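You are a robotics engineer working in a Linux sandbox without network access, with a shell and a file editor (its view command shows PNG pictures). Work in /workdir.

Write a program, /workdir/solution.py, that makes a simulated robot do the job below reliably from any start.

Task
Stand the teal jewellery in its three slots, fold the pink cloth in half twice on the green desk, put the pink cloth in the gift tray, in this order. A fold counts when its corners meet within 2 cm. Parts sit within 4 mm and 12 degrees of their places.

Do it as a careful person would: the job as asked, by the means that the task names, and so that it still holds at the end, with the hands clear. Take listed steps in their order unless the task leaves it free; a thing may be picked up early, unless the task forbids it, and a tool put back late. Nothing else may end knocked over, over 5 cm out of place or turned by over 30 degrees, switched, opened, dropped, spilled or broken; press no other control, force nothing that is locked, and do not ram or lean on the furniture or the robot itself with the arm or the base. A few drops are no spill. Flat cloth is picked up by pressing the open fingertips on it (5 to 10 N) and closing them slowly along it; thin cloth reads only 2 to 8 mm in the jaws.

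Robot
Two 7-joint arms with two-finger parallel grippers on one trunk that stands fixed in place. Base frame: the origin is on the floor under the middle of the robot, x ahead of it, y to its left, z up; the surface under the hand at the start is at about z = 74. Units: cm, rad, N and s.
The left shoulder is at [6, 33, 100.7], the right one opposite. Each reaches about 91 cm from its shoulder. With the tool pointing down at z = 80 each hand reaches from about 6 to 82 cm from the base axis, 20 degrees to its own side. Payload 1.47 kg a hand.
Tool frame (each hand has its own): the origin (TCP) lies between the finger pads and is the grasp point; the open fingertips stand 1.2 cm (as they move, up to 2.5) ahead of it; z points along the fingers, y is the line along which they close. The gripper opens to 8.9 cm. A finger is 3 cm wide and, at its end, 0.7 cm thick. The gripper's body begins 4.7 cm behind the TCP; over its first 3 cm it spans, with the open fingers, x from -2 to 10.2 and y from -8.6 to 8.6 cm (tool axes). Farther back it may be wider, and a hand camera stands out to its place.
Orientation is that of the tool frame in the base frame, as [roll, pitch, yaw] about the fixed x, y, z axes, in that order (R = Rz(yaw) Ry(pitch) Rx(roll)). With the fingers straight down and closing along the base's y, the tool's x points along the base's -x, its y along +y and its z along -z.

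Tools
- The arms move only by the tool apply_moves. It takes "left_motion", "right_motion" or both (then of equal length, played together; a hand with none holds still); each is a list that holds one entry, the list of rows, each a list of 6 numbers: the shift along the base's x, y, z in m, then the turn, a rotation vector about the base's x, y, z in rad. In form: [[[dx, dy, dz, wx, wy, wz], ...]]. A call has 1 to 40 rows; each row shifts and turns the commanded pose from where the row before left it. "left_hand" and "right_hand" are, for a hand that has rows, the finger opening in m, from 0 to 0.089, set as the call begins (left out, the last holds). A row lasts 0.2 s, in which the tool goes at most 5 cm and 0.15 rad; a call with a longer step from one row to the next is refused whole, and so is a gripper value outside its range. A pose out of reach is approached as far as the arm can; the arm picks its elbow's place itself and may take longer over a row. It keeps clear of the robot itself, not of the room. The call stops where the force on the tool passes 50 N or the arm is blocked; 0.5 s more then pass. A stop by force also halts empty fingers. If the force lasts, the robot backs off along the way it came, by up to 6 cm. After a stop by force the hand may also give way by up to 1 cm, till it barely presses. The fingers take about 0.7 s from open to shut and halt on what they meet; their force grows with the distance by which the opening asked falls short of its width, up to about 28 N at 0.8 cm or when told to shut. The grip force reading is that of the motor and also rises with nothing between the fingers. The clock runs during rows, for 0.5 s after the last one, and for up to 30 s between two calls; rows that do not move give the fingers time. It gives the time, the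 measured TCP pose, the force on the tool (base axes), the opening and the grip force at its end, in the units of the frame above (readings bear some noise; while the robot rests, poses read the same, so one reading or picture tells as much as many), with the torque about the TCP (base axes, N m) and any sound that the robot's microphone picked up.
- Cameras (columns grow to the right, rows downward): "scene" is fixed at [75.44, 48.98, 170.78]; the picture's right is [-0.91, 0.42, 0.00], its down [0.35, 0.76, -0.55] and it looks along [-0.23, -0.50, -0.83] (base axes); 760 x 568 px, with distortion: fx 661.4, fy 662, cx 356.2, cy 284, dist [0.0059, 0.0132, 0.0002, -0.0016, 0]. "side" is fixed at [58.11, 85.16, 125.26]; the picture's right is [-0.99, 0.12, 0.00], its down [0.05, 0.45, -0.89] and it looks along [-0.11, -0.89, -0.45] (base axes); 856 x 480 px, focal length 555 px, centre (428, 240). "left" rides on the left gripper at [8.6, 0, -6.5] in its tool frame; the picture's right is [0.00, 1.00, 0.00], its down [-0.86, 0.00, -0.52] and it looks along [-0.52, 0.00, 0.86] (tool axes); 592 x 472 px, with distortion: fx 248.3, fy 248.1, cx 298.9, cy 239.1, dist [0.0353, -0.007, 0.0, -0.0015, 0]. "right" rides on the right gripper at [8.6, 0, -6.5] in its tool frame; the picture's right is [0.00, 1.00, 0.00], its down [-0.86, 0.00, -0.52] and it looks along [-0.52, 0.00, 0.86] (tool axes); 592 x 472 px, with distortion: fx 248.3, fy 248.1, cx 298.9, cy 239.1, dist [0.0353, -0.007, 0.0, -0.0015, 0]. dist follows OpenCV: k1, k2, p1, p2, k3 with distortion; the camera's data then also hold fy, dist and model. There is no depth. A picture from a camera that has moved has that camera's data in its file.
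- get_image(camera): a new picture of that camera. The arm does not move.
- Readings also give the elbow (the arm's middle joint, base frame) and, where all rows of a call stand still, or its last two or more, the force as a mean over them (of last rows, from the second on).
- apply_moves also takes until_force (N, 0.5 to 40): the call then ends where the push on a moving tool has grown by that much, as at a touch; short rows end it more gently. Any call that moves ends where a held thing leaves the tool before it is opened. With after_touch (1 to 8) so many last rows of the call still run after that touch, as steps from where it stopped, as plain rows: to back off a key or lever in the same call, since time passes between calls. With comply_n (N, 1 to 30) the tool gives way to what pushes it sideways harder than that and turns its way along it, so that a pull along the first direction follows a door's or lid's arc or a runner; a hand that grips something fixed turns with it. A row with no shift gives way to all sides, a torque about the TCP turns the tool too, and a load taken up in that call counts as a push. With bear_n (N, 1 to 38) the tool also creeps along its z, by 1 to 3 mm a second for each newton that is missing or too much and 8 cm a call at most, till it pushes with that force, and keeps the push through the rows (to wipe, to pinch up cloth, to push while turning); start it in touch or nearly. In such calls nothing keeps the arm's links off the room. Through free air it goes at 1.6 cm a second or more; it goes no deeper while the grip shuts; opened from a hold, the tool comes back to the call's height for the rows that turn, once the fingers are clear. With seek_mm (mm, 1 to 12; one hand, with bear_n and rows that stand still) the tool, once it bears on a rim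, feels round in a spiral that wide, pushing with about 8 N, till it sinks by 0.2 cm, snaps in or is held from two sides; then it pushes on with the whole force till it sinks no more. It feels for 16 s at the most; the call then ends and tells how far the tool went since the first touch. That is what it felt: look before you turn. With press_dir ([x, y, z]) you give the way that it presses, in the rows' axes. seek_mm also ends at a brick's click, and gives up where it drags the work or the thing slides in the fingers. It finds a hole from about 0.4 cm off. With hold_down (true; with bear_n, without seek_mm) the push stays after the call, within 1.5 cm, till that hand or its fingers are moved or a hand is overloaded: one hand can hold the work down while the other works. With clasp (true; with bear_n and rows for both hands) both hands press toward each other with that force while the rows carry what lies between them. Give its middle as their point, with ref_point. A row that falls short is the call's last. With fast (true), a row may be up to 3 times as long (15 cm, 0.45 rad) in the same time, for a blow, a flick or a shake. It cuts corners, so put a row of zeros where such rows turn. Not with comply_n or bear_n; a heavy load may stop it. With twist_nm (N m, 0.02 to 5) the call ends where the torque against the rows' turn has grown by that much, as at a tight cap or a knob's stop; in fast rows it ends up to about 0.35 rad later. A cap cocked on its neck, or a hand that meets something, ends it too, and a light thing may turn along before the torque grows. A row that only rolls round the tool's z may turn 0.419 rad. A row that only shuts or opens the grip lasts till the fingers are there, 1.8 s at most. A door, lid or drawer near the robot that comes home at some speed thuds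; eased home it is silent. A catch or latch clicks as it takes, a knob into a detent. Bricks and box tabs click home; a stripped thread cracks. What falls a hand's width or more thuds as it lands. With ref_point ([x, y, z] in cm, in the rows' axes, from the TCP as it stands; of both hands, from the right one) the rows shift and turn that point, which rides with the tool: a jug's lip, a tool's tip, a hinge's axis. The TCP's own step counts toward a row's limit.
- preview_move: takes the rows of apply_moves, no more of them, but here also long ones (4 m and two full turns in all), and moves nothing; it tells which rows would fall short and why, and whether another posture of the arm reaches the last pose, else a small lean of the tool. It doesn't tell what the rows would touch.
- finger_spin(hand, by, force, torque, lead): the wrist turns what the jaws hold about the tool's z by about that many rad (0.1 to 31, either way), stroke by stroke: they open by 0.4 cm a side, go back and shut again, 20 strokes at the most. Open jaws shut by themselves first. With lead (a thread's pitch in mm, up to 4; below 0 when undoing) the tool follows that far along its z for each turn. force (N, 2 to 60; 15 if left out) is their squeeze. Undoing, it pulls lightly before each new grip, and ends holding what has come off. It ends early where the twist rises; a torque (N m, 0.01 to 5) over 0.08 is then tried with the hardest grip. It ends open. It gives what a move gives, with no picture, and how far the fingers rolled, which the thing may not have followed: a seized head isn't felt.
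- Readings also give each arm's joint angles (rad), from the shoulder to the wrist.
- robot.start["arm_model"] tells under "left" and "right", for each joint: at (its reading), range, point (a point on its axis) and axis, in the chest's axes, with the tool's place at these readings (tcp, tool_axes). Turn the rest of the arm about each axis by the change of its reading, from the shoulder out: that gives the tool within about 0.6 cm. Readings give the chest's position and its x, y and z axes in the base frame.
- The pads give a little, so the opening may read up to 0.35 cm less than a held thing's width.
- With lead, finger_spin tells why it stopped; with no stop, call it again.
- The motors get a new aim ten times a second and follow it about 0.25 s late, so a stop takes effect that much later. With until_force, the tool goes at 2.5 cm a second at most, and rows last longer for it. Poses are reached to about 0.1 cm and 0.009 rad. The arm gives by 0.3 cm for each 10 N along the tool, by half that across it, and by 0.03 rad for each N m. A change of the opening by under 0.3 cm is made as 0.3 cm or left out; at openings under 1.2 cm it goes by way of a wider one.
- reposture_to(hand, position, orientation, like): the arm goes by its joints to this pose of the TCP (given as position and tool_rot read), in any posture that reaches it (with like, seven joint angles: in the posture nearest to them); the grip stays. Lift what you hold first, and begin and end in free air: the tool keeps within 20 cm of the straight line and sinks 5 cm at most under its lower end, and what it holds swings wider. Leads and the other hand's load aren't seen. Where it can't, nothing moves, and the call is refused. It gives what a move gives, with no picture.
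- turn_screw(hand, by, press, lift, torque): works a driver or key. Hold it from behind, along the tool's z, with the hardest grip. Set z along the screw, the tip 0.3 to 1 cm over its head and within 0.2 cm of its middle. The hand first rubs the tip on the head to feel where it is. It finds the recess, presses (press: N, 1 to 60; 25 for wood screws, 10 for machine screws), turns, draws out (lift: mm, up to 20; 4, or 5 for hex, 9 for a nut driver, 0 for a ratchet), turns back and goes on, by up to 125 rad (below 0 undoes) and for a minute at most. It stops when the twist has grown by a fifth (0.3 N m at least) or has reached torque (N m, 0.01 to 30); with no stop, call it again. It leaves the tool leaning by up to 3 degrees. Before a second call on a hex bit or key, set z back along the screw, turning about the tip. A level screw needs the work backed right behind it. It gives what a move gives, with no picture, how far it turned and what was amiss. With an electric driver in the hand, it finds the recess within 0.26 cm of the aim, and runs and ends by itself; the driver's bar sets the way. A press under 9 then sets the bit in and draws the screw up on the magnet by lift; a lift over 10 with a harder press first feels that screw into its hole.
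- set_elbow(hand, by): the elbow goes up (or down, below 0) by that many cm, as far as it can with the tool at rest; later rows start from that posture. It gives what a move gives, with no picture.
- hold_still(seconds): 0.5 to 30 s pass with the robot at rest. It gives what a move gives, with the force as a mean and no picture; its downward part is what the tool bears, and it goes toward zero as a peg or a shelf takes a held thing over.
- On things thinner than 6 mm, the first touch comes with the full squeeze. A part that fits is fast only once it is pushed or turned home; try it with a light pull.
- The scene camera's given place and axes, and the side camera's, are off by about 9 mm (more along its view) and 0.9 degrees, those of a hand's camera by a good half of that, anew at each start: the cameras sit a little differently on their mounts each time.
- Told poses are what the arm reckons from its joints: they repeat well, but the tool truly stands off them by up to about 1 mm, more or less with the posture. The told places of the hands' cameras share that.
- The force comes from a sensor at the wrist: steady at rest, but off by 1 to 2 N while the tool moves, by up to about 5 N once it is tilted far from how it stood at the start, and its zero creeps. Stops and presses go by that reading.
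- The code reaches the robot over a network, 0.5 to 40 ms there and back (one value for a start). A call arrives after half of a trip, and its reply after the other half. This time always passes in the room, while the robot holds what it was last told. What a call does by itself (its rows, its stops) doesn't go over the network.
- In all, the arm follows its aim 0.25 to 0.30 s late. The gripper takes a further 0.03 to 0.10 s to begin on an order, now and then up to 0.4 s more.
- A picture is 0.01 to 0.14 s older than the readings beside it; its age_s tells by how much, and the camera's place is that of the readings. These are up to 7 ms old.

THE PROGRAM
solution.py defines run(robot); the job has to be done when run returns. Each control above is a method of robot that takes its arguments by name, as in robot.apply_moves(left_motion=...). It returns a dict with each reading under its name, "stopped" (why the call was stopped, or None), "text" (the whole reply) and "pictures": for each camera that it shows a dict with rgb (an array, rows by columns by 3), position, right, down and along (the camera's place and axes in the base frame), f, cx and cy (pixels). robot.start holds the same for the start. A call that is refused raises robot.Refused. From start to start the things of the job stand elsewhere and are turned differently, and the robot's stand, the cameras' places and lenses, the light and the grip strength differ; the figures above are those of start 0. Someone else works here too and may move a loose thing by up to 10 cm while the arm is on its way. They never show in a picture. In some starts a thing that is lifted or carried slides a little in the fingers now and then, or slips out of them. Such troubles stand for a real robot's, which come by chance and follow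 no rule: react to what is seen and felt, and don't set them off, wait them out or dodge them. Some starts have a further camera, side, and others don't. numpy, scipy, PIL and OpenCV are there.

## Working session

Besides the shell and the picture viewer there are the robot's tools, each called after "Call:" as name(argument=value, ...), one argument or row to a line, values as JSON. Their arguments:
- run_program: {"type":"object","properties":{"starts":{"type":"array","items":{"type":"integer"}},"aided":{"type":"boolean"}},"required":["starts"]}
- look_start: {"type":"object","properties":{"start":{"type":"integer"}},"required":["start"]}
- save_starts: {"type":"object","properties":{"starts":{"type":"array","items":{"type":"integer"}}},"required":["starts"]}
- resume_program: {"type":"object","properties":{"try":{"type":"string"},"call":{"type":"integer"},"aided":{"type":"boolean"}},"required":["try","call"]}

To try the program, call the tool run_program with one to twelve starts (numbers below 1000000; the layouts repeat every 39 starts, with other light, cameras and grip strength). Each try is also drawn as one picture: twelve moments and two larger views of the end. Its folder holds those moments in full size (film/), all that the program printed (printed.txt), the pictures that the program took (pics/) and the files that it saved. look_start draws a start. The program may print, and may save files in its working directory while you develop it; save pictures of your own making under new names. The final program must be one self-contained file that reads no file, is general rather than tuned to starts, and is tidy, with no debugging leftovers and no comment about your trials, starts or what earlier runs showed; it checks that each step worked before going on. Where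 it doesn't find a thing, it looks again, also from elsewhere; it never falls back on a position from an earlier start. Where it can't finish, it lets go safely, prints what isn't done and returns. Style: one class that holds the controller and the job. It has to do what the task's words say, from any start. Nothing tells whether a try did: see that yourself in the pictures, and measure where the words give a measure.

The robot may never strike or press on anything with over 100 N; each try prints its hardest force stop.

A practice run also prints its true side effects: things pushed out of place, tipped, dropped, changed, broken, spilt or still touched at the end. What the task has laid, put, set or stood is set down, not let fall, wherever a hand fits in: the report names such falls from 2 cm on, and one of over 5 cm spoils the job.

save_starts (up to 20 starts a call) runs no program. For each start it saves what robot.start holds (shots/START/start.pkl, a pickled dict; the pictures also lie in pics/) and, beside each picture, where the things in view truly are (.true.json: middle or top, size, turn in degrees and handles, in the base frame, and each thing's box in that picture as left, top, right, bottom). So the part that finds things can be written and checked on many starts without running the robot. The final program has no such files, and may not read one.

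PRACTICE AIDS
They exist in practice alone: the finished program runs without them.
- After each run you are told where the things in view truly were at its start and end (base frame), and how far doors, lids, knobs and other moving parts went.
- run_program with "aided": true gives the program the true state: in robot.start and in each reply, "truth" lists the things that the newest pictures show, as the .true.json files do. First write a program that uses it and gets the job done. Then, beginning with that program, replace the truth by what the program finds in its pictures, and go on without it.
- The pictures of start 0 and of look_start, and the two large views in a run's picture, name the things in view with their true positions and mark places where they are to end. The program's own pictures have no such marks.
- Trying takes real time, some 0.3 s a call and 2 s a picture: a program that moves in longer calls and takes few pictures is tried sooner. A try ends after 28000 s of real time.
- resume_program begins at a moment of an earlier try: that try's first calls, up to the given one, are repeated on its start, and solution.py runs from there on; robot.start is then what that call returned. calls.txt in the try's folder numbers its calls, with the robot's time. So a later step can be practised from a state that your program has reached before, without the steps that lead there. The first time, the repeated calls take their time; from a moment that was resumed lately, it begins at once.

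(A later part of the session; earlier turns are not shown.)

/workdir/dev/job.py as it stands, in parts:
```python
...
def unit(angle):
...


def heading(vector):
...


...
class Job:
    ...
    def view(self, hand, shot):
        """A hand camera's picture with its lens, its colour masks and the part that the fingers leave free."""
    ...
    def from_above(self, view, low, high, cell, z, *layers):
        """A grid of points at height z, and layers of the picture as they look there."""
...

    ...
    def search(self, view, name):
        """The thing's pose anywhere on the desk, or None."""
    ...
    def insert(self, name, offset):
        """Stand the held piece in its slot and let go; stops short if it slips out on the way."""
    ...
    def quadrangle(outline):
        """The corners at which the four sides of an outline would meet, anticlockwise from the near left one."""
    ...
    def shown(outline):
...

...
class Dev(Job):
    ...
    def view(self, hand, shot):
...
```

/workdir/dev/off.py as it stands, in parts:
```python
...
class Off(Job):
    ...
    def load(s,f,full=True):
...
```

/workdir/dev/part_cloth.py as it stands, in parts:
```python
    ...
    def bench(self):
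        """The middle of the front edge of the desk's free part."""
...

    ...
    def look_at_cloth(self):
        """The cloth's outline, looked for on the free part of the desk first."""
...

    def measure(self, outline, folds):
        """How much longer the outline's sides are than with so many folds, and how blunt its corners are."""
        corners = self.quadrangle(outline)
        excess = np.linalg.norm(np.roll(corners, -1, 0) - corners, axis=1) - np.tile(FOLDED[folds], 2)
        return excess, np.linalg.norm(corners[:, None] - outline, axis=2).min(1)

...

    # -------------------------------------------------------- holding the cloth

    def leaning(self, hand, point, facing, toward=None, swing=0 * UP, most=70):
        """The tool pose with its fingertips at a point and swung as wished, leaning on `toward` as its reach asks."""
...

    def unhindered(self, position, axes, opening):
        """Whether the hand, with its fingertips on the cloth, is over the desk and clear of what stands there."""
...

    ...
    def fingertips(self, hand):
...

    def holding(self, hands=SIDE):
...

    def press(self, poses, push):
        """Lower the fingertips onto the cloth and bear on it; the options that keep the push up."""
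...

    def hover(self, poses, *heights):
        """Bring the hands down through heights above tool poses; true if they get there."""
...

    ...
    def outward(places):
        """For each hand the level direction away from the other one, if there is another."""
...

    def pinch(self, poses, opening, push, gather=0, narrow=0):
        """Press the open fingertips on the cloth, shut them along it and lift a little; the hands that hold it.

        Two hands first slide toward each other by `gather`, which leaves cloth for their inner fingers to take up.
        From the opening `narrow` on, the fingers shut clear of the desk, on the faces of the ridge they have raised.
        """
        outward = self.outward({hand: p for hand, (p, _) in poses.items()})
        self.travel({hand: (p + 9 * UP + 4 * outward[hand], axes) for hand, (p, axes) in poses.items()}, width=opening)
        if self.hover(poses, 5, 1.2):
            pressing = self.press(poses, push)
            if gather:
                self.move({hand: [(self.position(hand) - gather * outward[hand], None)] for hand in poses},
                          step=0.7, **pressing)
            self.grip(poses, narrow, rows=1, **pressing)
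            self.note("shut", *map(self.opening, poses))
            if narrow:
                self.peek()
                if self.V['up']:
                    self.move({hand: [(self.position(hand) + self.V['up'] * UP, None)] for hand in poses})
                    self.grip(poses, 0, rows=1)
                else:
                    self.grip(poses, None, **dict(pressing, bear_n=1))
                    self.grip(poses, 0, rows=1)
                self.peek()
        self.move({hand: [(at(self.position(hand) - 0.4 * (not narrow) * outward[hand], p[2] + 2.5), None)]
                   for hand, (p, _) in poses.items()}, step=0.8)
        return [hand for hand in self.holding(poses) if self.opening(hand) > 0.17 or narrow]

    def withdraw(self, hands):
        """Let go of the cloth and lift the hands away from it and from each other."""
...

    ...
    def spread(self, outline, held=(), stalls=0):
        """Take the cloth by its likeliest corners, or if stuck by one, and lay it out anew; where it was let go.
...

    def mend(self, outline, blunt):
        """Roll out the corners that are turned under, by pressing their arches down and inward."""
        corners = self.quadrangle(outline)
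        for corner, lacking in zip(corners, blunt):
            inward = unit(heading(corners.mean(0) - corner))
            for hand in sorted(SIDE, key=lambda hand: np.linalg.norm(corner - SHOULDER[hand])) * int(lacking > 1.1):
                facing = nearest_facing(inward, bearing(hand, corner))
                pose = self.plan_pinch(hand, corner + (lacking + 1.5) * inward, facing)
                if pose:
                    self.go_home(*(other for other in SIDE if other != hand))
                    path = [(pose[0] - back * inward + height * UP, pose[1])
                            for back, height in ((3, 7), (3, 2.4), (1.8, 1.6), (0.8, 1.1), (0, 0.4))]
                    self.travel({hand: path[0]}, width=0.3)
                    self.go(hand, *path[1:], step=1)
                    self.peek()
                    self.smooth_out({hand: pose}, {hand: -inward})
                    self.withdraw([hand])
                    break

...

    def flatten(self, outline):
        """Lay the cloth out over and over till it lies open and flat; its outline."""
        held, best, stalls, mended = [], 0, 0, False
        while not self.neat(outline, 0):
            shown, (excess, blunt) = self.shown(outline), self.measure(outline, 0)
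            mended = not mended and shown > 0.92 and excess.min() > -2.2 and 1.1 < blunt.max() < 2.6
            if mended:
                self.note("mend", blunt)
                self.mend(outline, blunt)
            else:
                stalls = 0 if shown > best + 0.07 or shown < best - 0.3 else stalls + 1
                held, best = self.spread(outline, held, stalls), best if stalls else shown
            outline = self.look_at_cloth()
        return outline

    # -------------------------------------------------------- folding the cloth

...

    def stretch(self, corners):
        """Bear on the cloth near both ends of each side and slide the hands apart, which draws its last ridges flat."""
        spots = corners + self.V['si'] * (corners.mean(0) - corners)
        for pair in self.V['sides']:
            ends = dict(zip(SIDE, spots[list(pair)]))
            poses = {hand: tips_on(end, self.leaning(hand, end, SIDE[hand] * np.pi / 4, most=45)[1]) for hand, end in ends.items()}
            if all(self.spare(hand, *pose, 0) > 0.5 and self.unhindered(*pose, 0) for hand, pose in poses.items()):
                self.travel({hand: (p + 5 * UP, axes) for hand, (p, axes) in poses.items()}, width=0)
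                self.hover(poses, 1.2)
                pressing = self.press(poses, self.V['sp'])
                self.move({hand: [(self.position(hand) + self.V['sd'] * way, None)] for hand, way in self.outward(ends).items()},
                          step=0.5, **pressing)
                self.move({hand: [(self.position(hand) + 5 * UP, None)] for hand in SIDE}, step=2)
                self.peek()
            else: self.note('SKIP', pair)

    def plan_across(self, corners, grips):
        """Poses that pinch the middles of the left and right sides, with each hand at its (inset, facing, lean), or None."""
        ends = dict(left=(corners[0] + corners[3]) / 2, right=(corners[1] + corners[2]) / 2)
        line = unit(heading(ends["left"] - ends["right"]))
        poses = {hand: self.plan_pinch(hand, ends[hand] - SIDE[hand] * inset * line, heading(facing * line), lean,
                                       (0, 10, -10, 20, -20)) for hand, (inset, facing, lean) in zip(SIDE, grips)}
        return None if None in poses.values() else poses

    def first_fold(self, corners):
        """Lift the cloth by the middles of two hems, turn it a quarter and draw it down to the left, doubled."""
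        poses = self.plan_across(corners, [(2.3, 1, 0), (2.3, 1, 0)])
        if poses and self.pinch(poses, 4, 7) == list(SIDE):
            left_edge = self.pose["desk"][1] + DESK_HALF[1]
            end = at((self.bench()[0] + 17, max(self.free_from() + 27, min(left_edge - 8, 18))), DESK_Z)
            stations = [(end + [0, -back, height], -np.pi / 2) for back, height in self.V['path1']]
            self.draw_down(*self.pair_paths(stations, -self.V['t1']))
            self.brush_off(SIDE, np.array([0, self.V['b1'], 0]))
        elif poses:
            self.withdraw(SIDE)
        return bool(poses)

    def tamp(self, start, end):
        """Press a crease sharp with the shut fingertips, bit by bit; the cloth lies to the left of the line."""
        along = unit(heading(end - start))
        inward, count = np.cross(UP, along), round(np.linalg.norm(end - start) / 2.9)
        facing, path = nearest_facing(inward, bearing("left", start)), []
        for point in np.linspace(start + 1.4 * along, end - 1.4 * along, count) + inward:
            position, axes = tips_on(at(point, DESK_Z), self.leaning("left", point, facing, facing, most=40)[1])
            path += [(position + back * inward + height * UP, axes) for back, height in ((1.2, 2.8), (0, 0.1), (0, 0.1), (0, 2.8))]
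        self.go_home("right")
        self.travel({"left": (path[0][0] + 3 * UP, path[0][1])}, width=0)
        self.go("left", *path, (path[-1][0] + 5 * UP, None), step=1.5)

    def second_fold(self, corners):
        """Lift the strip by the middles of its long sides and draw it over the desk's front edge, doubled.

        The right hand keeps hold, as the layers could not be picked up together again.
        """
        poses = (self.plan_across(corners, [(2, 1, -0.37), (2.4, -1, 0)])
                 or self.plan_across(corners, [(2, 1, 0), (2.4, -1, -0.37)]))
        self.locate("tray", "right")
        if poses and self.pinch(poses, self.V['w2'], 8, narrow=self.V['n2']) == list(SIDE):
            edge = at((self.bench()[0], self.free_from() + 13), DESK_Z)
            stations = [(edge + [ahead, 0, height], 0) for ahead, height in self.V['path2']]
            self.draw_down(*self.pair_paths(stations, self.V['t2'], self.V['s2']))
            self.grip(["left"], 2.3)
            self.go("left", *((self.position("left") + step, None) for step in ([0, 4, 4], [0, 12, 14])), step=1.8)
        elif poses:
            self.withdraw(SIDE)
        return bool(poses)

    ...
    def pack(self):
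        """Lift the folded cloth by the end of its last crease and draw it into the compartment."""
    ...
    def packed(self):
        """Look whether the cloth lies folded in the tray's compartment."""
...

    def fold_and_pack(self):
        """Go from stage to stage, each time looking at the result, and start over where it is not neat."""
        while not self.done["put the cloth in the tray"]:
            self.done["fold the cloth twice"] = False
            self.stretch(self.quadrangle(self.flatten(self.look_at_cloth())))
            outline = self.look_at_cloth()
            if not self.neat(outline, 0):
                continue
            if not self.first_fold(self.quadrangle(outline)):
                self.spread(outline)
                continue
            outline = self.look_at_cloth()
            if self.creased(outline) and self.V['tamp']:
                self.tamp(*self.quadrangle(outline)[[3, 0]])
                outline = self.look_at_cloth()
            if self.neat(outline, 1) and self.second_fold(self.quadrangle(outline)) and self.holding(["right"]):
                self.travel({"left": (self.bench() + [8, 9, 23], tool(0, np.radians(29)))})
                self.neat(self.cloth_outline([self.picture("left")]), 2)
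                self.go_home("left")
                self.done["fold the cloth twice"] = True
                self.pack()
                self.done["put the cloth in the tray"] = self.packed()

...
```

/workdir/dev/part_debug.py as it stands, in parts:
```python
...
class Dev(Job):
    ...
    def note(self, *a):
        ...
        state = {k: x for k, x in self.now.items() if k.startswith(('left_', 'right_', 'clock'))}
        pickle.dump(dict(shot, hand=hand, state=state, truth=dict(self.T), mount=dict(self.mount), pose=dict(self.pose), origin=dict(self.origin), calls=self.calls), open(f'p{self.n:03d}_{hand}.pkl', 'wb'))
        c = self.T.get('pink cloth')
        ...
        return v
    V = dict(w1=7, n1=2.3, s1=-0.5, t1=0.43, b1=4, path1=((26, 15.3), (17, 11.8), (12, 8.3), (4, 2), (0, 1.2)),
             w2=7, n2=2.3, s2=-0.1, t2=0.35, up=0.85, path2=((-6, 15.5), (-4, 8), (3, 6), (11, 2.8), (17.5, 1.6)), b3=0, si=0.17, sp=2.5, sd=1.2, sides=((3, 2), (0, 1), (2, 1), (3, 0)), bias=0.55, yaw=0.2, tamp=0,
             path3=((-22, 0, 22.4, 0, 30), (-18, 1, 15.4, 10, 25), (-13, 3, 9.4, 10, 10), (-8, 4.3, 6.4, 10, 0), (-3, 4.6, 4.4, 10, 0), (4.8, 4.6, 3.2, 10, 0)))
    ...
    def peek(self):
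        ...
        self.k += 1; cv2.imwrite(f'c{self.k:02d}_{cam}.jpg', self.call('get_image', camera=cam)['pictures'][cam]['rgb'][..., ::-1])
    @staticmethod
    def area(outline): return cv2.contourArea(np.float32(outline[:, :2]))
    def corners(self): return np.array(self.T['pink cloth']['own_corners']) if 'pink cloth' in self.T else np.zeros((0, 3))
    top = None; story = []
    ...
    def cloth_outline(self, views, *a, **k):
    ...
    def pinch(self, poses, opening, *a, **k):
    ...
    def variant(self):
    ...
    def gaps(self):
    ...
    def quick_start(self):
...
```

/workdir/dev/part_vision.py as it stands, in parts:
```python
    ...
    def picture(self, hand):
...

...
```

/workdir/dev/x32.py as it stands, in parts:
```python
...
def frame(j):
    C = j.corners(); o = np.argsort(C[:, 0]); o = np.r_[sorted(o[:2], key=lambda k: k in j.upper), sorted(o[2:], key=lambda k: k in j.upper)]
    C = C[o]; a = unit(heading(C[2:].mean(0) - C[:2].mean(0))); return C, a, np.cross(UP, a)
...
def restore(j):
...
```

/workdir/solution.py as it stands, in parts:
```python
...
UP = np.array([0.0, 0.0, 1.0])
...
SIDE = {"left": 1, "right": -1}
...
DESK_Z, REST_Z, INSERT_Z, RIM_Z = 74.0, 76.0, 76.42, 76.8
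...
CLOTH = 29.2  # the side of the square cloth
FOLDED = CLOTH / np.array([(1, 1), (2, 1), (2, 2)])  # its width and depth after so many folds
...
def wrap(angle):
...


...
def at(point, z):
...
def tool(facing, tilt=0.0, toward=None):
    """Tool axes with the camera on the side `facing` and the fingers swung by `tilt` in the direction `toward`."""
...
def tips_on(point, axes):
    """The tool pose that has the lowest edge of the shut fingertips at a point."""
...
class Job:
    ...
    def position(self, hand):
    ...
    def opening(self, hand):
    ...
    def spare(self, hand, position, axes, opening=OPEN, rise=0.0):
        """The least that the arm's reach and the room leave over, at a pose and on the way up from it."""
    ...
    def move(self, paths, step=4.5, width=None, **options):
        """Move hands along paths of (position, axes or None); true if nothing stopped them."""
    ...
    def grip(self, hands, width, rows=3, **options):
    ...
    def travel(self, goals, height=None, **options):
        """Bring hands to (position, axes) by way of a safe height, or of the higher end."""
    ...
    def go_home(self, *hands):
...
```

View /workdir/view/a.png

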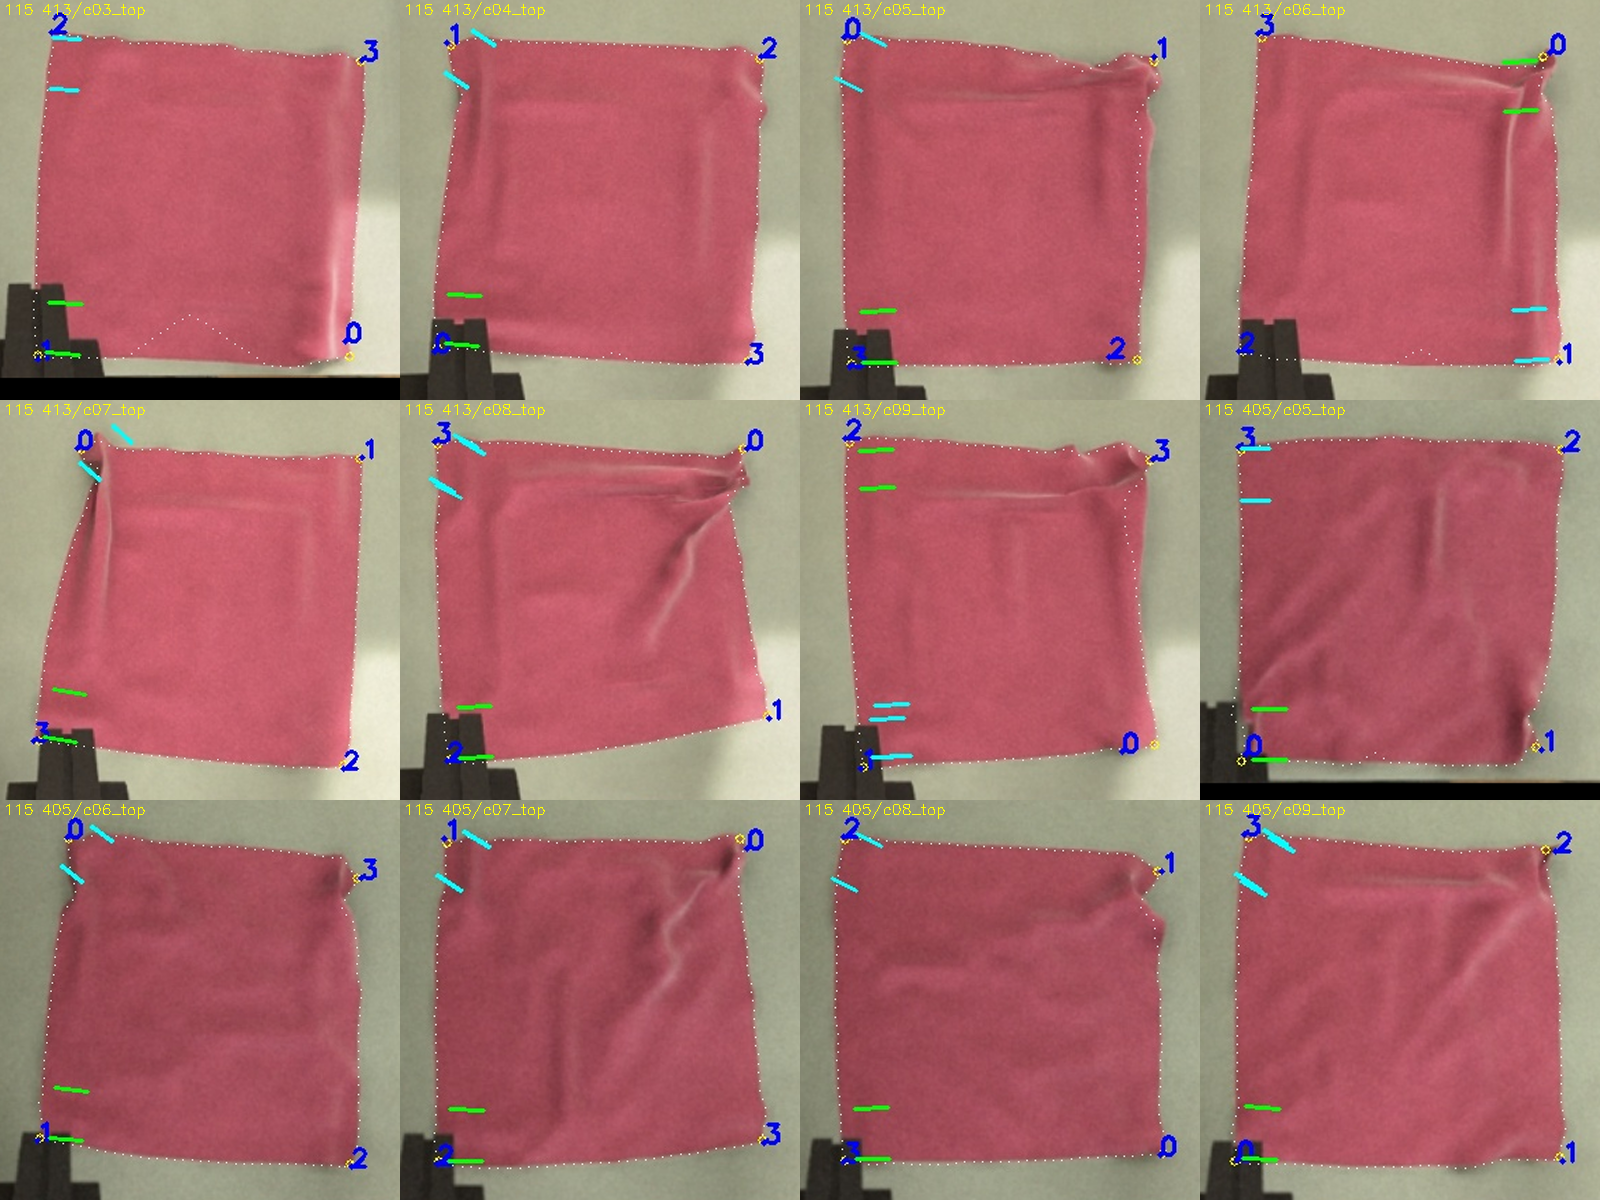

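```bash
cd /workdir; cat > dev/t_sq.py <<'E'
import sys,glob,pickle,numpy as np
sys.path.insert(0,'/workdir'); import solution as S
np.set_printoptions(precision=2,suppress=True,linewidth=200)
J=S.Job
def sh(C):
    return (np.linalg.norm(C[0]-C[2])-np.linalg.norm(C[1]-C[3]))/2**.5
def sides(C): return np.linalg.norm(np.roll(C,-1,0)-C,axis=1)
def local(o,Q):
    T=[]
    for k,q in enumerate(Q):
        inward=S.unit(S.heading(Q.mean(0)-q)); T.append(o[np.argmin(o@inward)]-0.3*inward)
    return np.array(T)
R=[]
for f in sorted(glob.glob('runs/1[01]*/c*_top.pkl')):
    d=pickle.load(open(f,'rb')); o=d['outline']; C=d['corners']
    if o is None or not len(C) or J.shown(o)<0.93: continue
    Q=J.quadrangle(o); T=local(o,Q); C=C[[np.argmin(np.linalg.norm(C-q,axis=1)) for q in Q]]; C[:,2]=Q[:,2]=T[:,2]=0
    if np.linalg.norm(C-Q,axis=1).max()>1.6: continue
    R.append(np.r_[J.shown(o),sh(C),sh(Q)-sh(C),sh(T)-sh(C),sides(C),sides(Q)-sides(C),sides(T)-sides(C),(Q-C)[:,:2].mean(0),(T-C)[:,:2].mean(0)])
R=np.array(R)
for m in (R[:,4:8].min(1)<28.6,R[:,4:8].min(1)>=28.6):
    print(m.sum(),'shown, shear, errQ, errT | sides | errQ | errT | midQ midT'); print(R[m].mean(0)); print(R[m].std(0))
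E
python3 dev/t_sq.py
```

```text
35 shown, shear, errQ, errT | sides | errQ | errT | midQ midT
[ 0.97 -0.03 -0.08 -0.03 28.91 28.58 28.46 28.7   0.27  0.16  0.2   0.22  0.14  0.05 -0.09  0.   -0.18  0.03 -0.01  0.04]
[0.02 0.68 0.51 0.33 0.37 0.6  0.51 0.67 0.51 0.63 0.61 0.44 0.26 0.32 0.2  0.35 0.27 0.2  0.13 0.11]
14 shown, shear, errQ, errT | sides | errQ | errT | midQ midT
[ 0.99 -0.28 -0.    0.03 29.07 29.04 29.01 29.35 -0.13  0.02 -0.06 -0.1   0.16 -0.01 -0.11  0.02 -0.15  0.08 -0.03  0.05]
[0.01 0.32 0.21 0.22 0.21 0.24 0.25 0.17 0.36 0.34 0.36 0.25 0.32 0.16 0.11 0.13 0.22 0.17 0.07 0.13]
```

```bash
cd /workdir; python3 - <<'E'
import re,glob,numpy as np
for f in sorted(glob.glob('runs/09[5-9]_*/log.txt')+glob.glob('runs/1[01]*/log.txt')):
    L=[l for l in open(f) if not l.startswith('    ') or ' NEAT' in l or ' mend' in l]
    L=[l for l in open(f) if ' NEAT 0' in l or re.search(r'#\d+ mend',l)]
    for i,l in enumerate(L):
        if re.search(r'#\d+ mend',l) and i+1<len(L):
            g=lambda x:' '.join(re.sub(r'\s+',' ',y).strip() for y in re.findall(r'\[.*?\]',x))
            print(f[5:8],f[14:17],g(L[i-1]),'->',g(L[i+1]))
E
```

```text
109 357 [ 0.52 -0.61 -0.61 -0.23] [1.02 0.39 0.99 2.41] -> [ 0.11 -0.13 -0.17 0.22] [0.73 0.44 0.99 2.11]
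109 357 [ 0.04 -0.84 -0.6 -0.01] [1.84 0.99 0.9 0.51] -> [ 0.94 -5.85 -0.89 0.8 ] [2.27 0.38 0.97 0.59]
109 357 [ 0.51 0.29 -0.57 -0.84] [1.33 0.64 0.44 1.62] -> [ 0.6 0.38 -0.68 -0.31] [0.49 0.77 0.44 2.09]
109 360 [-0.43 -0.31 -1.58 -0.78] [0.74 0.75 2.05 1.43] -> [-0.69 -0.45 -1. -0.8 ] [0.55 0.76 2.41 2.32]
109 360 [-0.22 -0.68 -0.15 -0.47] [0.84 0.31 1.26 1.94] -> [-0.31 -0.76 -0.51 -0.42] [0.95 0.26 1.5 1.99]
109 360 [ 0.5 -1.48 -0.76 -2.02] [0.98 0.85 1.12 0.91] -> [ 0.6 -1.05 -0.86 -1.61] [1.1 0.77 0.81 0.97]
109 364 [-0.4 -1.49 -0.27 -1.14] [0.86 0.53 0.47 1.86] -> [-0.25 -1.01 -0.53 -1.25] [0.8 0.61 0.5 2.25]
109 375 [ 0.1 -0.09 -0.45 -0.36] [0.82 0.96 1.08 1.43] -> [ 0.35 0.04 -0.88 -0. ] [0.9 0.95 1.02 1.45]
115 391 [ 0.65 -0.88 -0.68 0.07] [0.51 1.32 0.23 0.62] -> [ 0.59 -0.94 -0.65 0.13] [0.5 1.18 0.27 0.55]
115 425 [ 0.53 -0.6 -1.19 -1.92] [1.36 0.51 0.69 0.28] -> [ 0.38 -0.48 -1.21 -2.04] [1.79 0.63 0.61 0.3 ]
115 425 [ 0.29 -1.24 -0.78 -0.31] [0.4 1.44 0.8 0.27] -> [ 0.39 -0.7 -0.73 0. ] [0.39 1.12 0.59 0.29]
```

```bash
cd /workdir; cat > dev/t_c1.py <<'E'
import sys,glob,pickle,numpy as np
sys.path.insert(0,'/workdir'); import solution as S
np.set_printoptions(precision=1,suppress=True,linewidth=200)
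J=S.Job
def sides(C): return np.linalg.norm(np.roll(C,-1,0)-C,axis=1)
def local(o,Q):
    w=np.roll(Q,-1,0)-Q; w/=np.linalg.norm(w,axis=1,keepdims=True); inw=w-np.roll(w,1,0); inw/=np.linalg.norm(inw,axis=1,keepdims=True)
    return o[np.argmin(o@inw.T,0)]-0.3*inw
seen=set()
for f in sorted(f for r in sys.argv[1:] for f in glob.glob(f'runs/{r}*/c*_top.pkl')):
    d=pickle.load(open(f,'rb')); o=d['outline']; C=d['corners']
    if o is None or not len(C) or not 0.45<J.shown(o)<0.58: continue
    Q=J.quadrangle(o); T=local(o,Q); ex=sides(T)-[14.6,29.2]*2
    if abs(ex).max()>3 : continue
    a=(T[2]-T[1]); a/=np.linalg.norm(a); l=np.cross(S.UP,a); k=np.argsort(C@a); C=C[k]
    if (C[2]-C[1])@a<25: continue
    g=[abs((C[0]-C[1])@a),abs((C[0]-C[1])@l),abs((C[2]-C[3])@a),abs((C[2]-C[3])@l)]
    if f[:17] in seen and f[5:8]=='115': continue
    seen.add(f[:17])
    print(f[5:8],f[14:21],'near dx dy',np.array(g[:2]),'far',np.array(g[2:]),'exT',ex,'exQ',sides(Q)-[14.6,29.2]*2,'blunt',np.linalg.norm(Q[:,None]-o,axis=2).min(1),'e %.1f %.1f'%((C.mean(0)-(T[1]+T[2])/2)@a,(C.mean(0)-(Q[1]+Q[2])/2)@a),'skew %.1f'%((T[0]+T[3]-T[1]-T[2])@a/2))
E
python3 dev/t_c1.py 109 115
```

```text
109 352/c06 near dx dy [0.9 0.5] far [0.3 0.5] exT [ 0.2  0.4  0.1 -0.2] exQ [ 0.3  0.1 -0.1 -0.4] blunt [0.3 0.6 0.3 0.3] e 0.3 0.2 skew -0.3
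109 352/c07 near dx dy [0.8 0.4] far [0.3 0.5] exT [-0.   0.3  0.1 -0.1] exQ [ 0.4  0.3 -0.1 -0.3] blunt [0.3 0.6 0.3 0.2] e 0.1 0.2 skew -0.2
109 354/c07 near dx dy [0.7 0.2] far [0.9 0.1] exT [ 0.8  0.3 -0.5  0.1] exQ [ 0.9  0.8 -0.7 -0.1] blunt [0.4 0.8 0.6 0.2] e -0.3 -0.1 skew -0.1
109 360/c13 near dx dy [1.  0.2] far [1.  0.1] exT [ 0.5  1.1 -0.7 -0. ] exQ [ 0.3 -0.  -0.2  0.1] blunt [0.6 0.2 0.8 0.2] e 0.0 -0.6 skew 0.1
109 360/c14 near dx dy [1.  0.1] far [1.1 0.1] exT [ 0.4  1.  -0.2 -0.2] exQ [ 0.2  0.1 -0.2  0.2] blunt [0.6 0.2 0.6 0.2] e -0.1 -0.4 skew -0.1
109 362/c09 near dx dy [1.2 0.9] far [0.8 0.2] exT [-0.8  1.  -0.3 -0.3] exQ [-0.3  0.5  0.2 -1.9] blunt [1.5 1.4 0.5 0.6] e 0.1 -0.1 skew -0.1
109 366/c07 near dx dy [0.4 0.4] far [0.6 0.3] exT [ 0.6  0.6 -0.3 -0.3] exQ [ 0.2  0.9 -0.1 -1. ] blunt [0.3 0.6 0.5 0.2] e -0.1 -0.1 skew 0.4
109 369/c07 near dx dy [0.5 0.3] far [1.3 0.8] exT [ 0.4  0.5 -1.6 -0.2] exQ [ 0.1  0.2 -0.8 -0.2] blunt [0.3 0.3 1.1 0.3] e -0.1 -0.1 skew -0.2
109 369/c08 near dx dy [0.5 0.2] far [1.1 0.7] exT [ 0.2  0.4 -0.9 -0.2] exQ [-0.   0.1 -0.5  0.1] blunt [0.4 0.3 0.9 0.3] e -0.2 -0.1 skew -0.3
109 373/c08 near dx dy [2.  1.7] far [1.1 0.2] exT [ 0.3 -0.3 -0.3 -0.7] exQ [ 0.6 -1.7 -0.1  0.5] blunt [1.4 0.2 1.  0.2] e -0.6 -1.5 skew -0.3
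109 374/c05 near dx dy [0.1 0.7] far [0.4 0.2] exT [ 0.4  0.5 -0.7  0.4] exQ [ 0.1  0.6 -0.3 -0.3] blunt [0.3 0.8 0.7 0.2] e -0.1 -0.2 skew 0.2
109 374/c16 near dx dy [0.4 0.1] far [0.5 0.3] exT [ 0.2  0.8 -0.9 -0.1] exQ [ 0.5  0.7 -0.7 -0.3] blunt [0.2 0.6 0.5 0.5] e 0.0 -0.1 skew 0.4
109 374/c17 near dx dy [0.3 0.1] far [0.5 0.3] exT [ 0.2  0.9 -0.1 -0.4] exQ [ 0.3  0.5 -0.2 -0.2] blunt [0.3 0.4 0.5 0.4] e 0.1 -0.2 skew 0.3
109 375/c09 near dx dy [0.4 0.3] far [0.1 0. ] exT [0.5 0.  0.1 0.4] exQ [ 0.5  0.  -0.4  0.3] blunt [0.3 0.5 0.6 0.2] e 0.1 -0.0 skew 0.0
109 386/c06 near dx dy [0.5 0.1] far [1.1 0.3] exT [-0.1  0.4 -0.7  0.5] exQ [-0.   0.2 -0.3  0.7] blunt [0.7 0.3 0.6 0.4] e -0.1 -0.3 skew 0.0
109 386/c07 near dx dy [0.5 0.1] far [1.1 0.3] exT [-0.2  0.6 -0.7  0.3] exQ [ 0.   0.2 -0.2  0.5] blunt [0.6 0.5 0.6 0.3] e -0.1 -0.2 skew -0.0
115 391/c06 near dx dy [0.6 0.7] far [0.3 0.4] exT [0.6 0.2 0.1 0.1] exQ [-0.2  0.4 -0.1 -0.4] blunt [0.3 0.6 0.3 0.2] e -0.1 -0.0 skew -0.2
115 393/c06 near dx dy [0.7 0.5] far [0.5 0.2] exT [ 0.   0.6  0.1 -0.5] exQ [-0.   0.6  0.  -0.9] blunt [0.3 0.9 0.6 0.2] e 0.1 0.0 skew -0.3
115 408/c06 near dx dy [1.3 0.2] far [0.3 0.6] exT [-0.   0.3  0.   0.3] exQ [ 0.2  0.1 -0.3 -0.5] blunt [0.2 0.5 0.4 0.3] e 0.2 0.0 skew -0.6
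115 414/c07 near dx dy [0.1 0.4] far [0.4 0.4] exT [ 0.7  0.1 -0.1  0.3] exQ [ 0.1  0.3 -0.1 -0.2] blunt [0.3 0.6 0.5 0.2] e 0.1 0.2 skew 0.0
115 425/c11 near dx dy [1.2 2.4] far [0.4 0.1] exT [ 0.5 -0.3 -0.5  0.2] exQ [ 0.2 -0.9 -0.4 -1.5] blunt [0.4 0.3 0.6 0.2] e 0.2 -0.2 skew -0.2
115 432/c06 near dx dy [0.1 2.8] far [0.6 0.7] exT [ 0.2 -0.4  0.   0.2] exQ [-0.2  0.4 -0.2 -0.1] blunt [0.3 0.9 0.4 0.2] e -0.5 -0.1 skew -0.1
115 444/c09 near dx dy [0.4 0.3] far [0.9 0.8] exT [ 0.8  0.5 -0.2 -0.1] exQ [ 0.5  1.2 -0.6 -0.2] blunt [0.3 0.4 0.7 0.2] e 0.4 0.1 skew 0.7
115 453/c09 near dx dy [0.4 0.5] far [0.  0.2] exT [ 0.5  0.5 -0.1  0.1] exQ [-0.1  0.4  0.1 -0.1] blunt [0.4 0.6 0.5 0.4] e 0.0 0.2 skew -0.2
```

```bash
cd /workdir; cat > dev/t_hid.py <<'E'
import sys,glob,pickle,cv2,numpy as np
sys.path.insert(0,'/workdir'); import solution as S
class R: start={}
T=[]
for key in sys.argv[1:]:
    f=glob.glob(f'runs/{key}_top.pkl')[0]; d=pickle.load(open(f,'rb')); C=d['corners']; c=C[np.argsort(C[:,0])[:2]].mean(0)[:2]+[4,3]
    for n in d['pics']:
        P=pickle.load(open(glob.glob(f.rsplit('/',1)[0]+f'/p{n:03d}_*.pkl')[0],'rb'))
        j=S.Job(R); j.mount,j.pose,j.origin=P['mount'],P['pose'],P['origin']; j.now.update(P['state']); v=j.view(P['hand'],P)
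        im=j.from_above(v,c-8,c+8,0.04,74.2,'rgb')[1][::-1,::-1].astype(np.float32); g=np.log(im.sum(2)+5); pink=im[...,0]>1.3*im[...,1]
        g=((g-np.median(g[pink]))*600+128).clip(0,255).astype(np.uint8); g=cv2.cvtColor(g,cv2.COLOR_GRAY2BGR)
        for q in C: cv2.circle(g,(int((c[1]+8-q[1])*25),int((c[0]+8-q[0])*25)),3,(0,0,255),1)
        T.append(g)
while len(T)%4: T.append(T[0]*0)
cv2.imwrite('view/a.png',np.vstack([np.hstack(T[i:i+4]) for i in range(0,len(T),4)]))
E
python3 dev/t_hid.py 115_start432/c06 115_start425/c11 109_start373/c08 115_start408/c06
```

```text
(no output)
```

View /workdir/view/a.png

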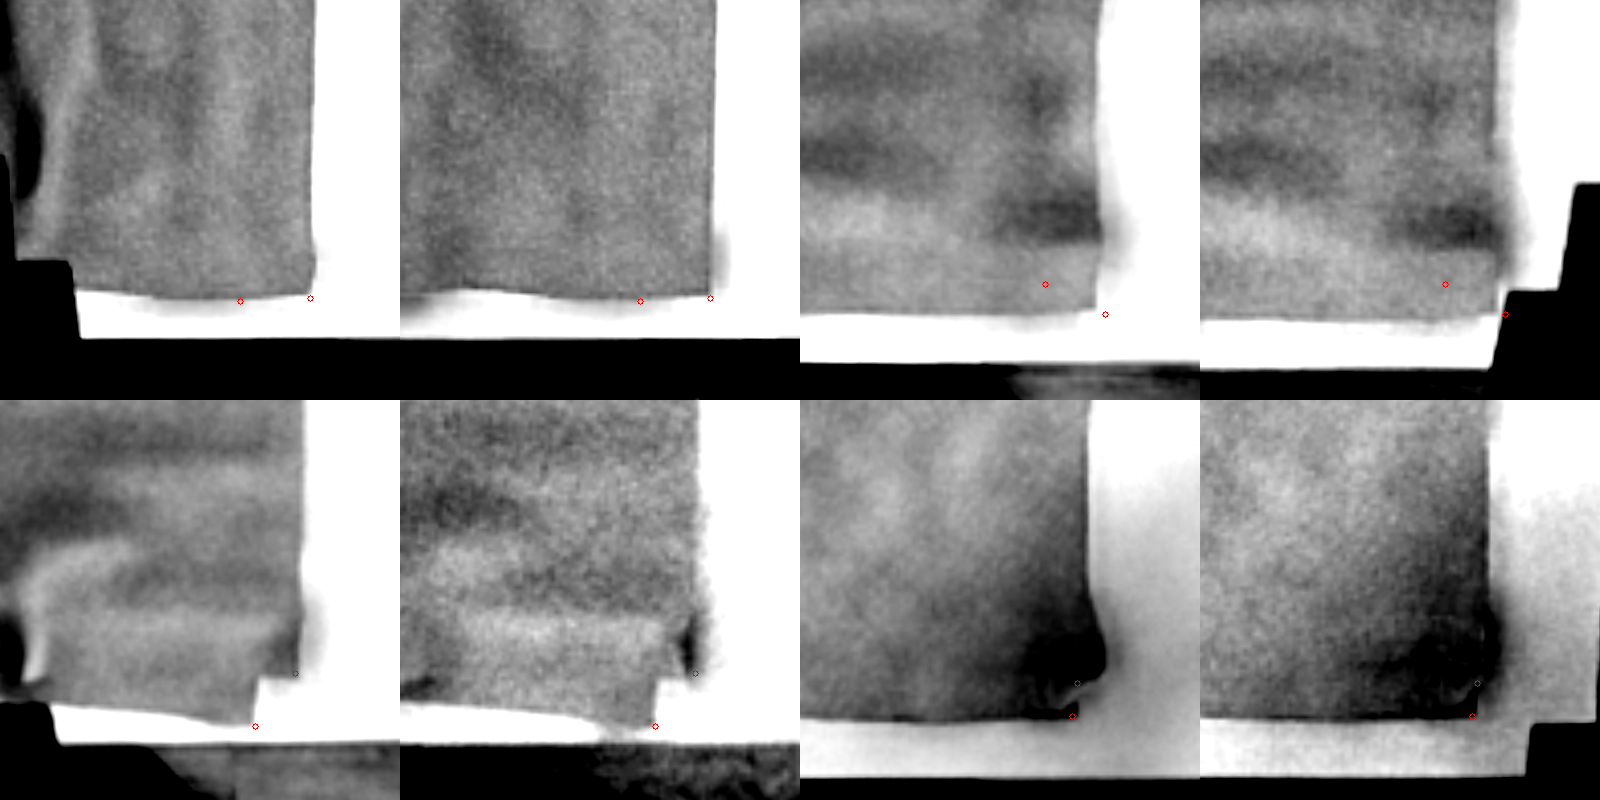

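```bash
cd /workdir; cp dev/part_cloth.py dev/old_cloth_115.py; python3 - <<'E'
s=open('dev/part_cloth.py').read()
def cut(a,b,new):
    global s
    i=s.index(a); k=s.index(b,i) if b else len(s); s=s[:i]+new+s[k:]
cut('    def measure(self','    # -------------------------------------------------------- holding the cloth','''    def corners(self, outline):
        """The points at which an outline's four corners truly end."""
        frame = self.quadrangle(outline)
        ways = heading((np.roll(frame, -1, 0) - frame).T)
        inward = np.array([unit(way + wrap(before + np.pi - way) / 2) for way, before in zip(ways, np.roll(ways, 1))])
        return outline[np.argmin(outline @ inward.T, axis=0)] - 0.3 * inward

    def measure(self, outline, folds):
        """How much longer the outline's sides are than with so many folds, and how blunt its corners are."""
        corners = self.corners(outline)
        excess = np.linalg.norm(np.roll(corners, -1, 0) - corners, axis=1) - np.tile(FOLDED[folds], 2)
        return excess, np.linalg.norm(self.quadrangle(outline)[:, None] - outline, axis=2).min(1)

    def neat(self, outline, folds):
        """Whether an outline is that of the cloth lying flat, folded so many times with its corners together."""
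        excess, blunt = self.measure(outline, folds)
        self.note("NEAT", folds, excess, blunt)
        if folds == 0:
            return np.abs(excess).max() < 1 and blunt.max() < 1.2
        return excess.min() > -1.8 and excess.max() < 1.4 and blunt.max() < 1.3

''')
cut('            self.grip(poses, narrow, rows=1, **pressing)','        self.move({hand: [(at(self.position(hand) - 0.4','''            self.grip(poses, narrow, rows=1, **pressing)
            self.note("shut", *map(self.opening, poses))
            if narrow:
                self.grip(poses, None, **dict(pressing, bear_n=1))
                for width in (1.4, 0.8, 0):
                    self.grip(poses, width, rows=1)
''')
s=s.replace("From the opening `narrow` on, the fingers shut clear of the desk, on the faces of the ridge they have raised.","From the opening `narrow` on, they shut bit by bit and barely bear, which takes the cloth evenly from both sides.")
cut('    def mend(self','    @staticmethod\n    def shown','''    def pull_apart(self, ends, by):
        """Bear on the cloth with both hands shut and slide each of them away from the other."""
        poses = {hand: tips_on(end, self.leaning(hand, end, SIDE[hand] * np.pi / 4, most=45)[1]) for hand, end in ends.items()}
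        if all(self.spare(hand, *pose, 0) > 0.5 and self.unhindered(*pose, 0) for hand, pose in poses.items()):
            self.travel({hand: (p + 5 * UP, axes) for hand, (p, axes) in poses.items()}, width=0)
            self.hover(poses, 1.2)
            pressing = self.press(poses, 2.5)
            self.move({hand: [(self.position(hand) + by * way, None)] for hand, way in self.outward(ends).items()},
                      step=0.5, **pressing)
            self.move({hand: [(self.position(hand) + 5 * UP, None)] for hand in SIDE}, step=2)
            self.peek()
        else: self.note('SKIP')

    def square_up(self, outline):
        """Draw the ridges out of the open cloth's sides, then the skew out of its diagonals; its outline."""
        for slack in (0.3, 0.6, 0.8, 0.9, 1):
            corners = self.corners(outline)
            spots = [at(corner + 2 * unit(heading(corners.mean(0) - corner)), DESK_Z) for corner in corners]
            spans = np.linalg.norm(corners[:, None] - corners, axis=2)
            pulls = {side: (CLOTH - spans[side]) / 2 + 0.5 for side in ((3, 2), (0, 1), (2, 1), (3, 0))
                     if spans[side] < CLOTH - slack}
            skew = spans[0, 2] - spans[3, 1]
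            if not pulls and abs(skew) > 0.25 + slack / 2:
                pulls = {(3, 1) if skew > 0 else (0, 2): self.V['gain'] * abs(skew) + self.V['plus']}
            self.note("square", skew, pulls)
            if not pulls or slack > 0.3 and max(pulls.values()) > 1.7:
                break
            for pair, by in pulls.items():
                self.pull_apart({hand: spots[corner] for hand, corner in zip(SIDE, pair)}, by)
            outline = self.look_at_cloth()
        return outline

''')
cut('    def flatten(self','    # -------------------------------------------------------- folding','''    def flatten(self, outline):
        """Lay the cloth out over and over till it lies open, flat and square; its outline."""
        held, best, stalls = [], 0, 0
        while True:
            excess, blunt = self.measure(outline, 0)
            self.note("NEAT", 0, excess, blunt)
            if self.shown(outline) > 0.85 and excess.min() > -4.7 and blunt.max() < 1.6:
                outline = self.square_up(outline)
                if self.neat(outline, 0):
                    return outline
            shown = self.shown(outline)
            stalls = 0 if shown > best + 0.07 or shown < best - 0.3 else stalls + 1
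            held, best = self.spread(outline, held, stalls), best if stalls else shown
            outline = self.look_at_cloth()

''')
cut('    def stretch(self','    def plan_across','')
cut('    def tamp(self','    def second_fold','')
s=s.replace("self.pinch(poses, 4, 7) == list(SIDE)","self.pinch(poses, self.V['w1'], 7, narrow=self.V['n1']) == list(SIDE)")
cut('    def fold_and_pack',None,'''    def fold_and_pack(self):
        """Go from stage to stage, each time looking at the result, and start over where it is not neat."""
        while not self.done["put the cloth in the tray"]:
            self.done["fold the cloth twice"] = False
            outline = self.flatten(self.look_at_cloth())
            if not self.first_fold(self.corners(outline)):
                self.spread(outline)
                continue
            outline = self.look_at_cloth()
            if self.neat(outline, 1) and self.second_fold(self.corners(outline)) and self.holding(["right"]):
                self.travel({"left": (self.bench() + [8, 9, 23], tool(0, np.radians(29)))})
                self.neat(self.cloth_outline([self.picture("left")]), 2)
                self.go_home("left")
                self.done["fold the cloth twice"] = True
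                self.pack()
                self.done["put the cloth in the tray"] = self.packed()
''')
open('dev/part_cloth.py','w').write(s)
import re,glob
for f in ['dev/part_debug.py','dev/x29.py','dev/x31.py','dev/x32.py']:
    t=open(f).read().replace('.corners()','.true()').replace('def corners(self)','def true(self)')
    t=t.replace("w1=7, n1=2.3, s1=-0.5,","w1=5.2, n1=1.4, gain=0.22, plus=0.15,").replace("w2=7, n2=2.3,","w2=7.2, n2=2.4,")
    open(f,'w').write(t)
E
cat > dev/x35.py <<'E'
class Enough(Exception): pass
VARS = dict(M=dict(w1=5.2, n1=1.4), H=dict(w1=7.2, n1=2.4))
r1 = lambda x: np.round(x, 1)
def ordered(j):
    C = j.true(); return C[np.argsort((heading((C - C.mean(0)).T) - np.pi / 2) % (2 * np.pi))]
def shape(j):
    C = ordered(j); d = lambda a, b: np.linalg.norm((C[a] - C[b])[:2]); return (d(0, 2) - d(1, 3)) / 2 ** .5, np.array([d(k, (k + 1) % 4) for k in range(4)]) - CLOTH
def rel(j):
    C = j.true(); return f"{(C - C.mean(0))[:, :2].round(1).tolist()} z {np.round(C[:, 2] - 74, 1)} max {max(j.gaps())} top {j.T['pink cloth']['top_z'] - 74:.1f}"
def gap1(j):
    G = j.gaps(); return min(max(G[0], G[2]), max(G[1], G[3]))
def wrap_stage(j, name, st):
    f = getattr(j, name)
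    def g(*a, **k):
        st['folding'] = name not in ('packed', 'spread')
        if name == 'first_fold': st['v'] = j.chance.choice(list(st['names'])); j.V = dict(j.V, **VARS[st['v']])
        j.note('R', name, 'begin', j.gaps(), st.get('v'), *shape(j)); r = f(*a, **k); j.note('R', name, 'end', r if isinstance(r, (bool, np.bool_)) else '', rel(j), *shape(j))
        G = j.gaps(); j.story.append({'first_fold': f"F1{st.get('v')}={gap1(j)}", 'second_fold': f'F2={max(G)}', 'pack': f'P={max(G)}', 'packed': '|', 'spread': '', 'square_up': f's{shape(j)[0]:.1f}', 'pull_apart': ''}[name]); return r
    setattr(j, name, g)
def trial(j, o, name):
    v = VARS[name]; C0 = ordered(j); idx = [int(np.argmin(np.linalg.norm(j.true() - c, axis=1))) for c in C0]; a = unit(heading(C0[2:].mean(0) - C0[:2].mean(0)))
    poses = j.plan_across(j.corners(o), [(2.3, 1, 0), (2.3, 1, 0)])
    if not poses: return
    held = j.pinch(poses, v['w1'], 7, narrow=v['n1']); C = j.true()[idx]
    e = [((C0[n] + C0[f]) / 2 - poses[h][0]) @ a for h, n, f in (('left', 0, 3), ('right', 1, 2))]
    dd = [(C[n] + C[f] - 2 * j.fingertips(h)) @ a for h, n, f in (('left', 0, 3), ('right', 1, 2))]
    j.note('TRIAL', name, 'diff', r1(dd), 'e', r1(e), 'take', r1((C - C0) @ a), 'w', np.array([j.opening(h) for h in SIDE]), 'G', r1([j.now[h + '_gripper_force'] for h in SIDE]), len(held))
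    j.story.append(f'{name}{np.abs(dd).max():.1f}')
    j.move({h: [(p + 0.8 * UP, None)] for h, (p, _) in poses.items()}, step=2); j.withdraw(SIDE)
def MAIN(j):
    look = j.look_at_cloth; st = dict(folding=False, names='MH'); neat = j.neat; limit, until = 520, 330
    if j.now['clock'] > 1:
        v = j.variant(); j.restore(v['run']); j.V = dict(j.V, **v); j.peeks = v.get('cam', False); st['names'] = v['names']; until = j.now['clock'] + v['time']; limit = until + 100
    else: j.quick_start()
    def limited():
        if j.now['clock'] > limit + 110 * st['folding']: raise Enough
        return look()
    def lenient(o, folds):
        r = neat(o, folds)
        if folds and not r: j.story.append('x')
        return r if folds == 0 else gap1(j) < 3.2 and max(j.gaps()) > 25 if folds == 1 else True
    j.look_at_cloth = limited; j.neat = lenient
    for n in ('first_fold', 'second_fold', 'pack', 'packed', 'spread', 'square_up', 'pull_apart'): wrap_stage(j, n, st)
    flatten = j.flatten
    def trying(o):
        o = flatten(o); k = j.chance.integers(2)
        while j.now['clock'] < until: k += 1; trial(j, o, st['names'][k % len(st['names'])]); o = flatten(j.look_at_cloth())
        return o
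    j.flatten = trying
    try: j.fold_and_pack()
    except Enough: pass
    finally: print(' '.join(str(x) for x in j.story if x != '').replace(' 0.', ' .'))
E
echo '[{"run":"084_start327","time":70,"names":"M"}]' > dev/variants.json; python3 dev/build.py dev dev/x35.py; python3 -m py_compile solution.py; grep -n "corners" dev/part_vision.py dev/part_jewel.py | head -5
```

```text
dev/part_vision.py:21:            corners = np.array([(x, side * y, z) for x in (-2, 2) for y, z in finger])
dev/part_vision.py:22:            pixels = self.project(view, self.position(hand) + corners @ self.axes(hand).T)
```

Call:
resume_program(
  try="084_start327",
  call=95,
  aided=true,
)

```text
start 327: the program ran to its end; ended at 380 s after 119 calls; force stops 0; side effects: none; picture: runs/116_start327/film.png
truly, at the start (base frame, cm): blue gift tray middle [57.6, -24.9, 75.4], turned -89.0 degrees; teal resin bangle middle [39.3, 26.8, 78.2], turned 103.0 degrees; teal resin ring middle [40.9, 19.6, 76.5], turned 103.0 degrees; teal resin pendant middle [42.1, 14.4, 76.7], turned 103.0 degrees; pink cloth middle [57.7, 21.4, 75.7], its own corners [[57.8, 10.5, 74.1], [52.5, 20.3, 74.1], [64.8, 32.0, 76.3], [60.4, 28.7, 74.7]], 21% lying open; green desk top [54.9, -6.2, 74.0], turned -90.0 degrees; gift tray top [53.9, -24.9, 74.4], turned -89.0 degrees; jewellery rest middle [40.5, 21.7, 75.0], turned -77.0 degrees
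truly, at the end (base frame, cm): blue gift tray middle [57.6, -24.9, 75.4], turned -89.0 degrees; teal resin bangle middle [36.3, -17.0, 78.2], turned 87.0 degrees; teal resin ring middle [35.9, -24.8, 76.5], turned 87.0 degrees; teal resin pendant middle [35.7, -30.0, 76.7], turned 87.0 degrees; pink cloth middle [56.6, 16.4, 74.3], its own corners [[52.8, 32.6, 74.1], [49.0, 29.9, 74.1], [51.2, 0.7, 74.1], [48.2, 3.3, 74.1]], 51% lying open; green desk top [54.9, -6.2, 74.0], turned -90.0 degrees; gift tray top [53.9, -24.9, 74.4], turned -89.0 degrees; door lever middle [82.2, 56.2, 102.1], turned to -0.0 degrees (shut 0.0, open 40.0); jewellery rest middle [36.1, -22.8, 75.0], turned -93.0 degrees
truly, parts that move: door lever turns from 0 (shut) to 40 (open) degrees: -0 at the start, -0 to -0 on the way, -0 at the end
0.97 1.0 1.0 1.01 s-0.1 M2.2 .88 1.0 1.0 s-0.1 F1M=3.5 .52 x .52
```

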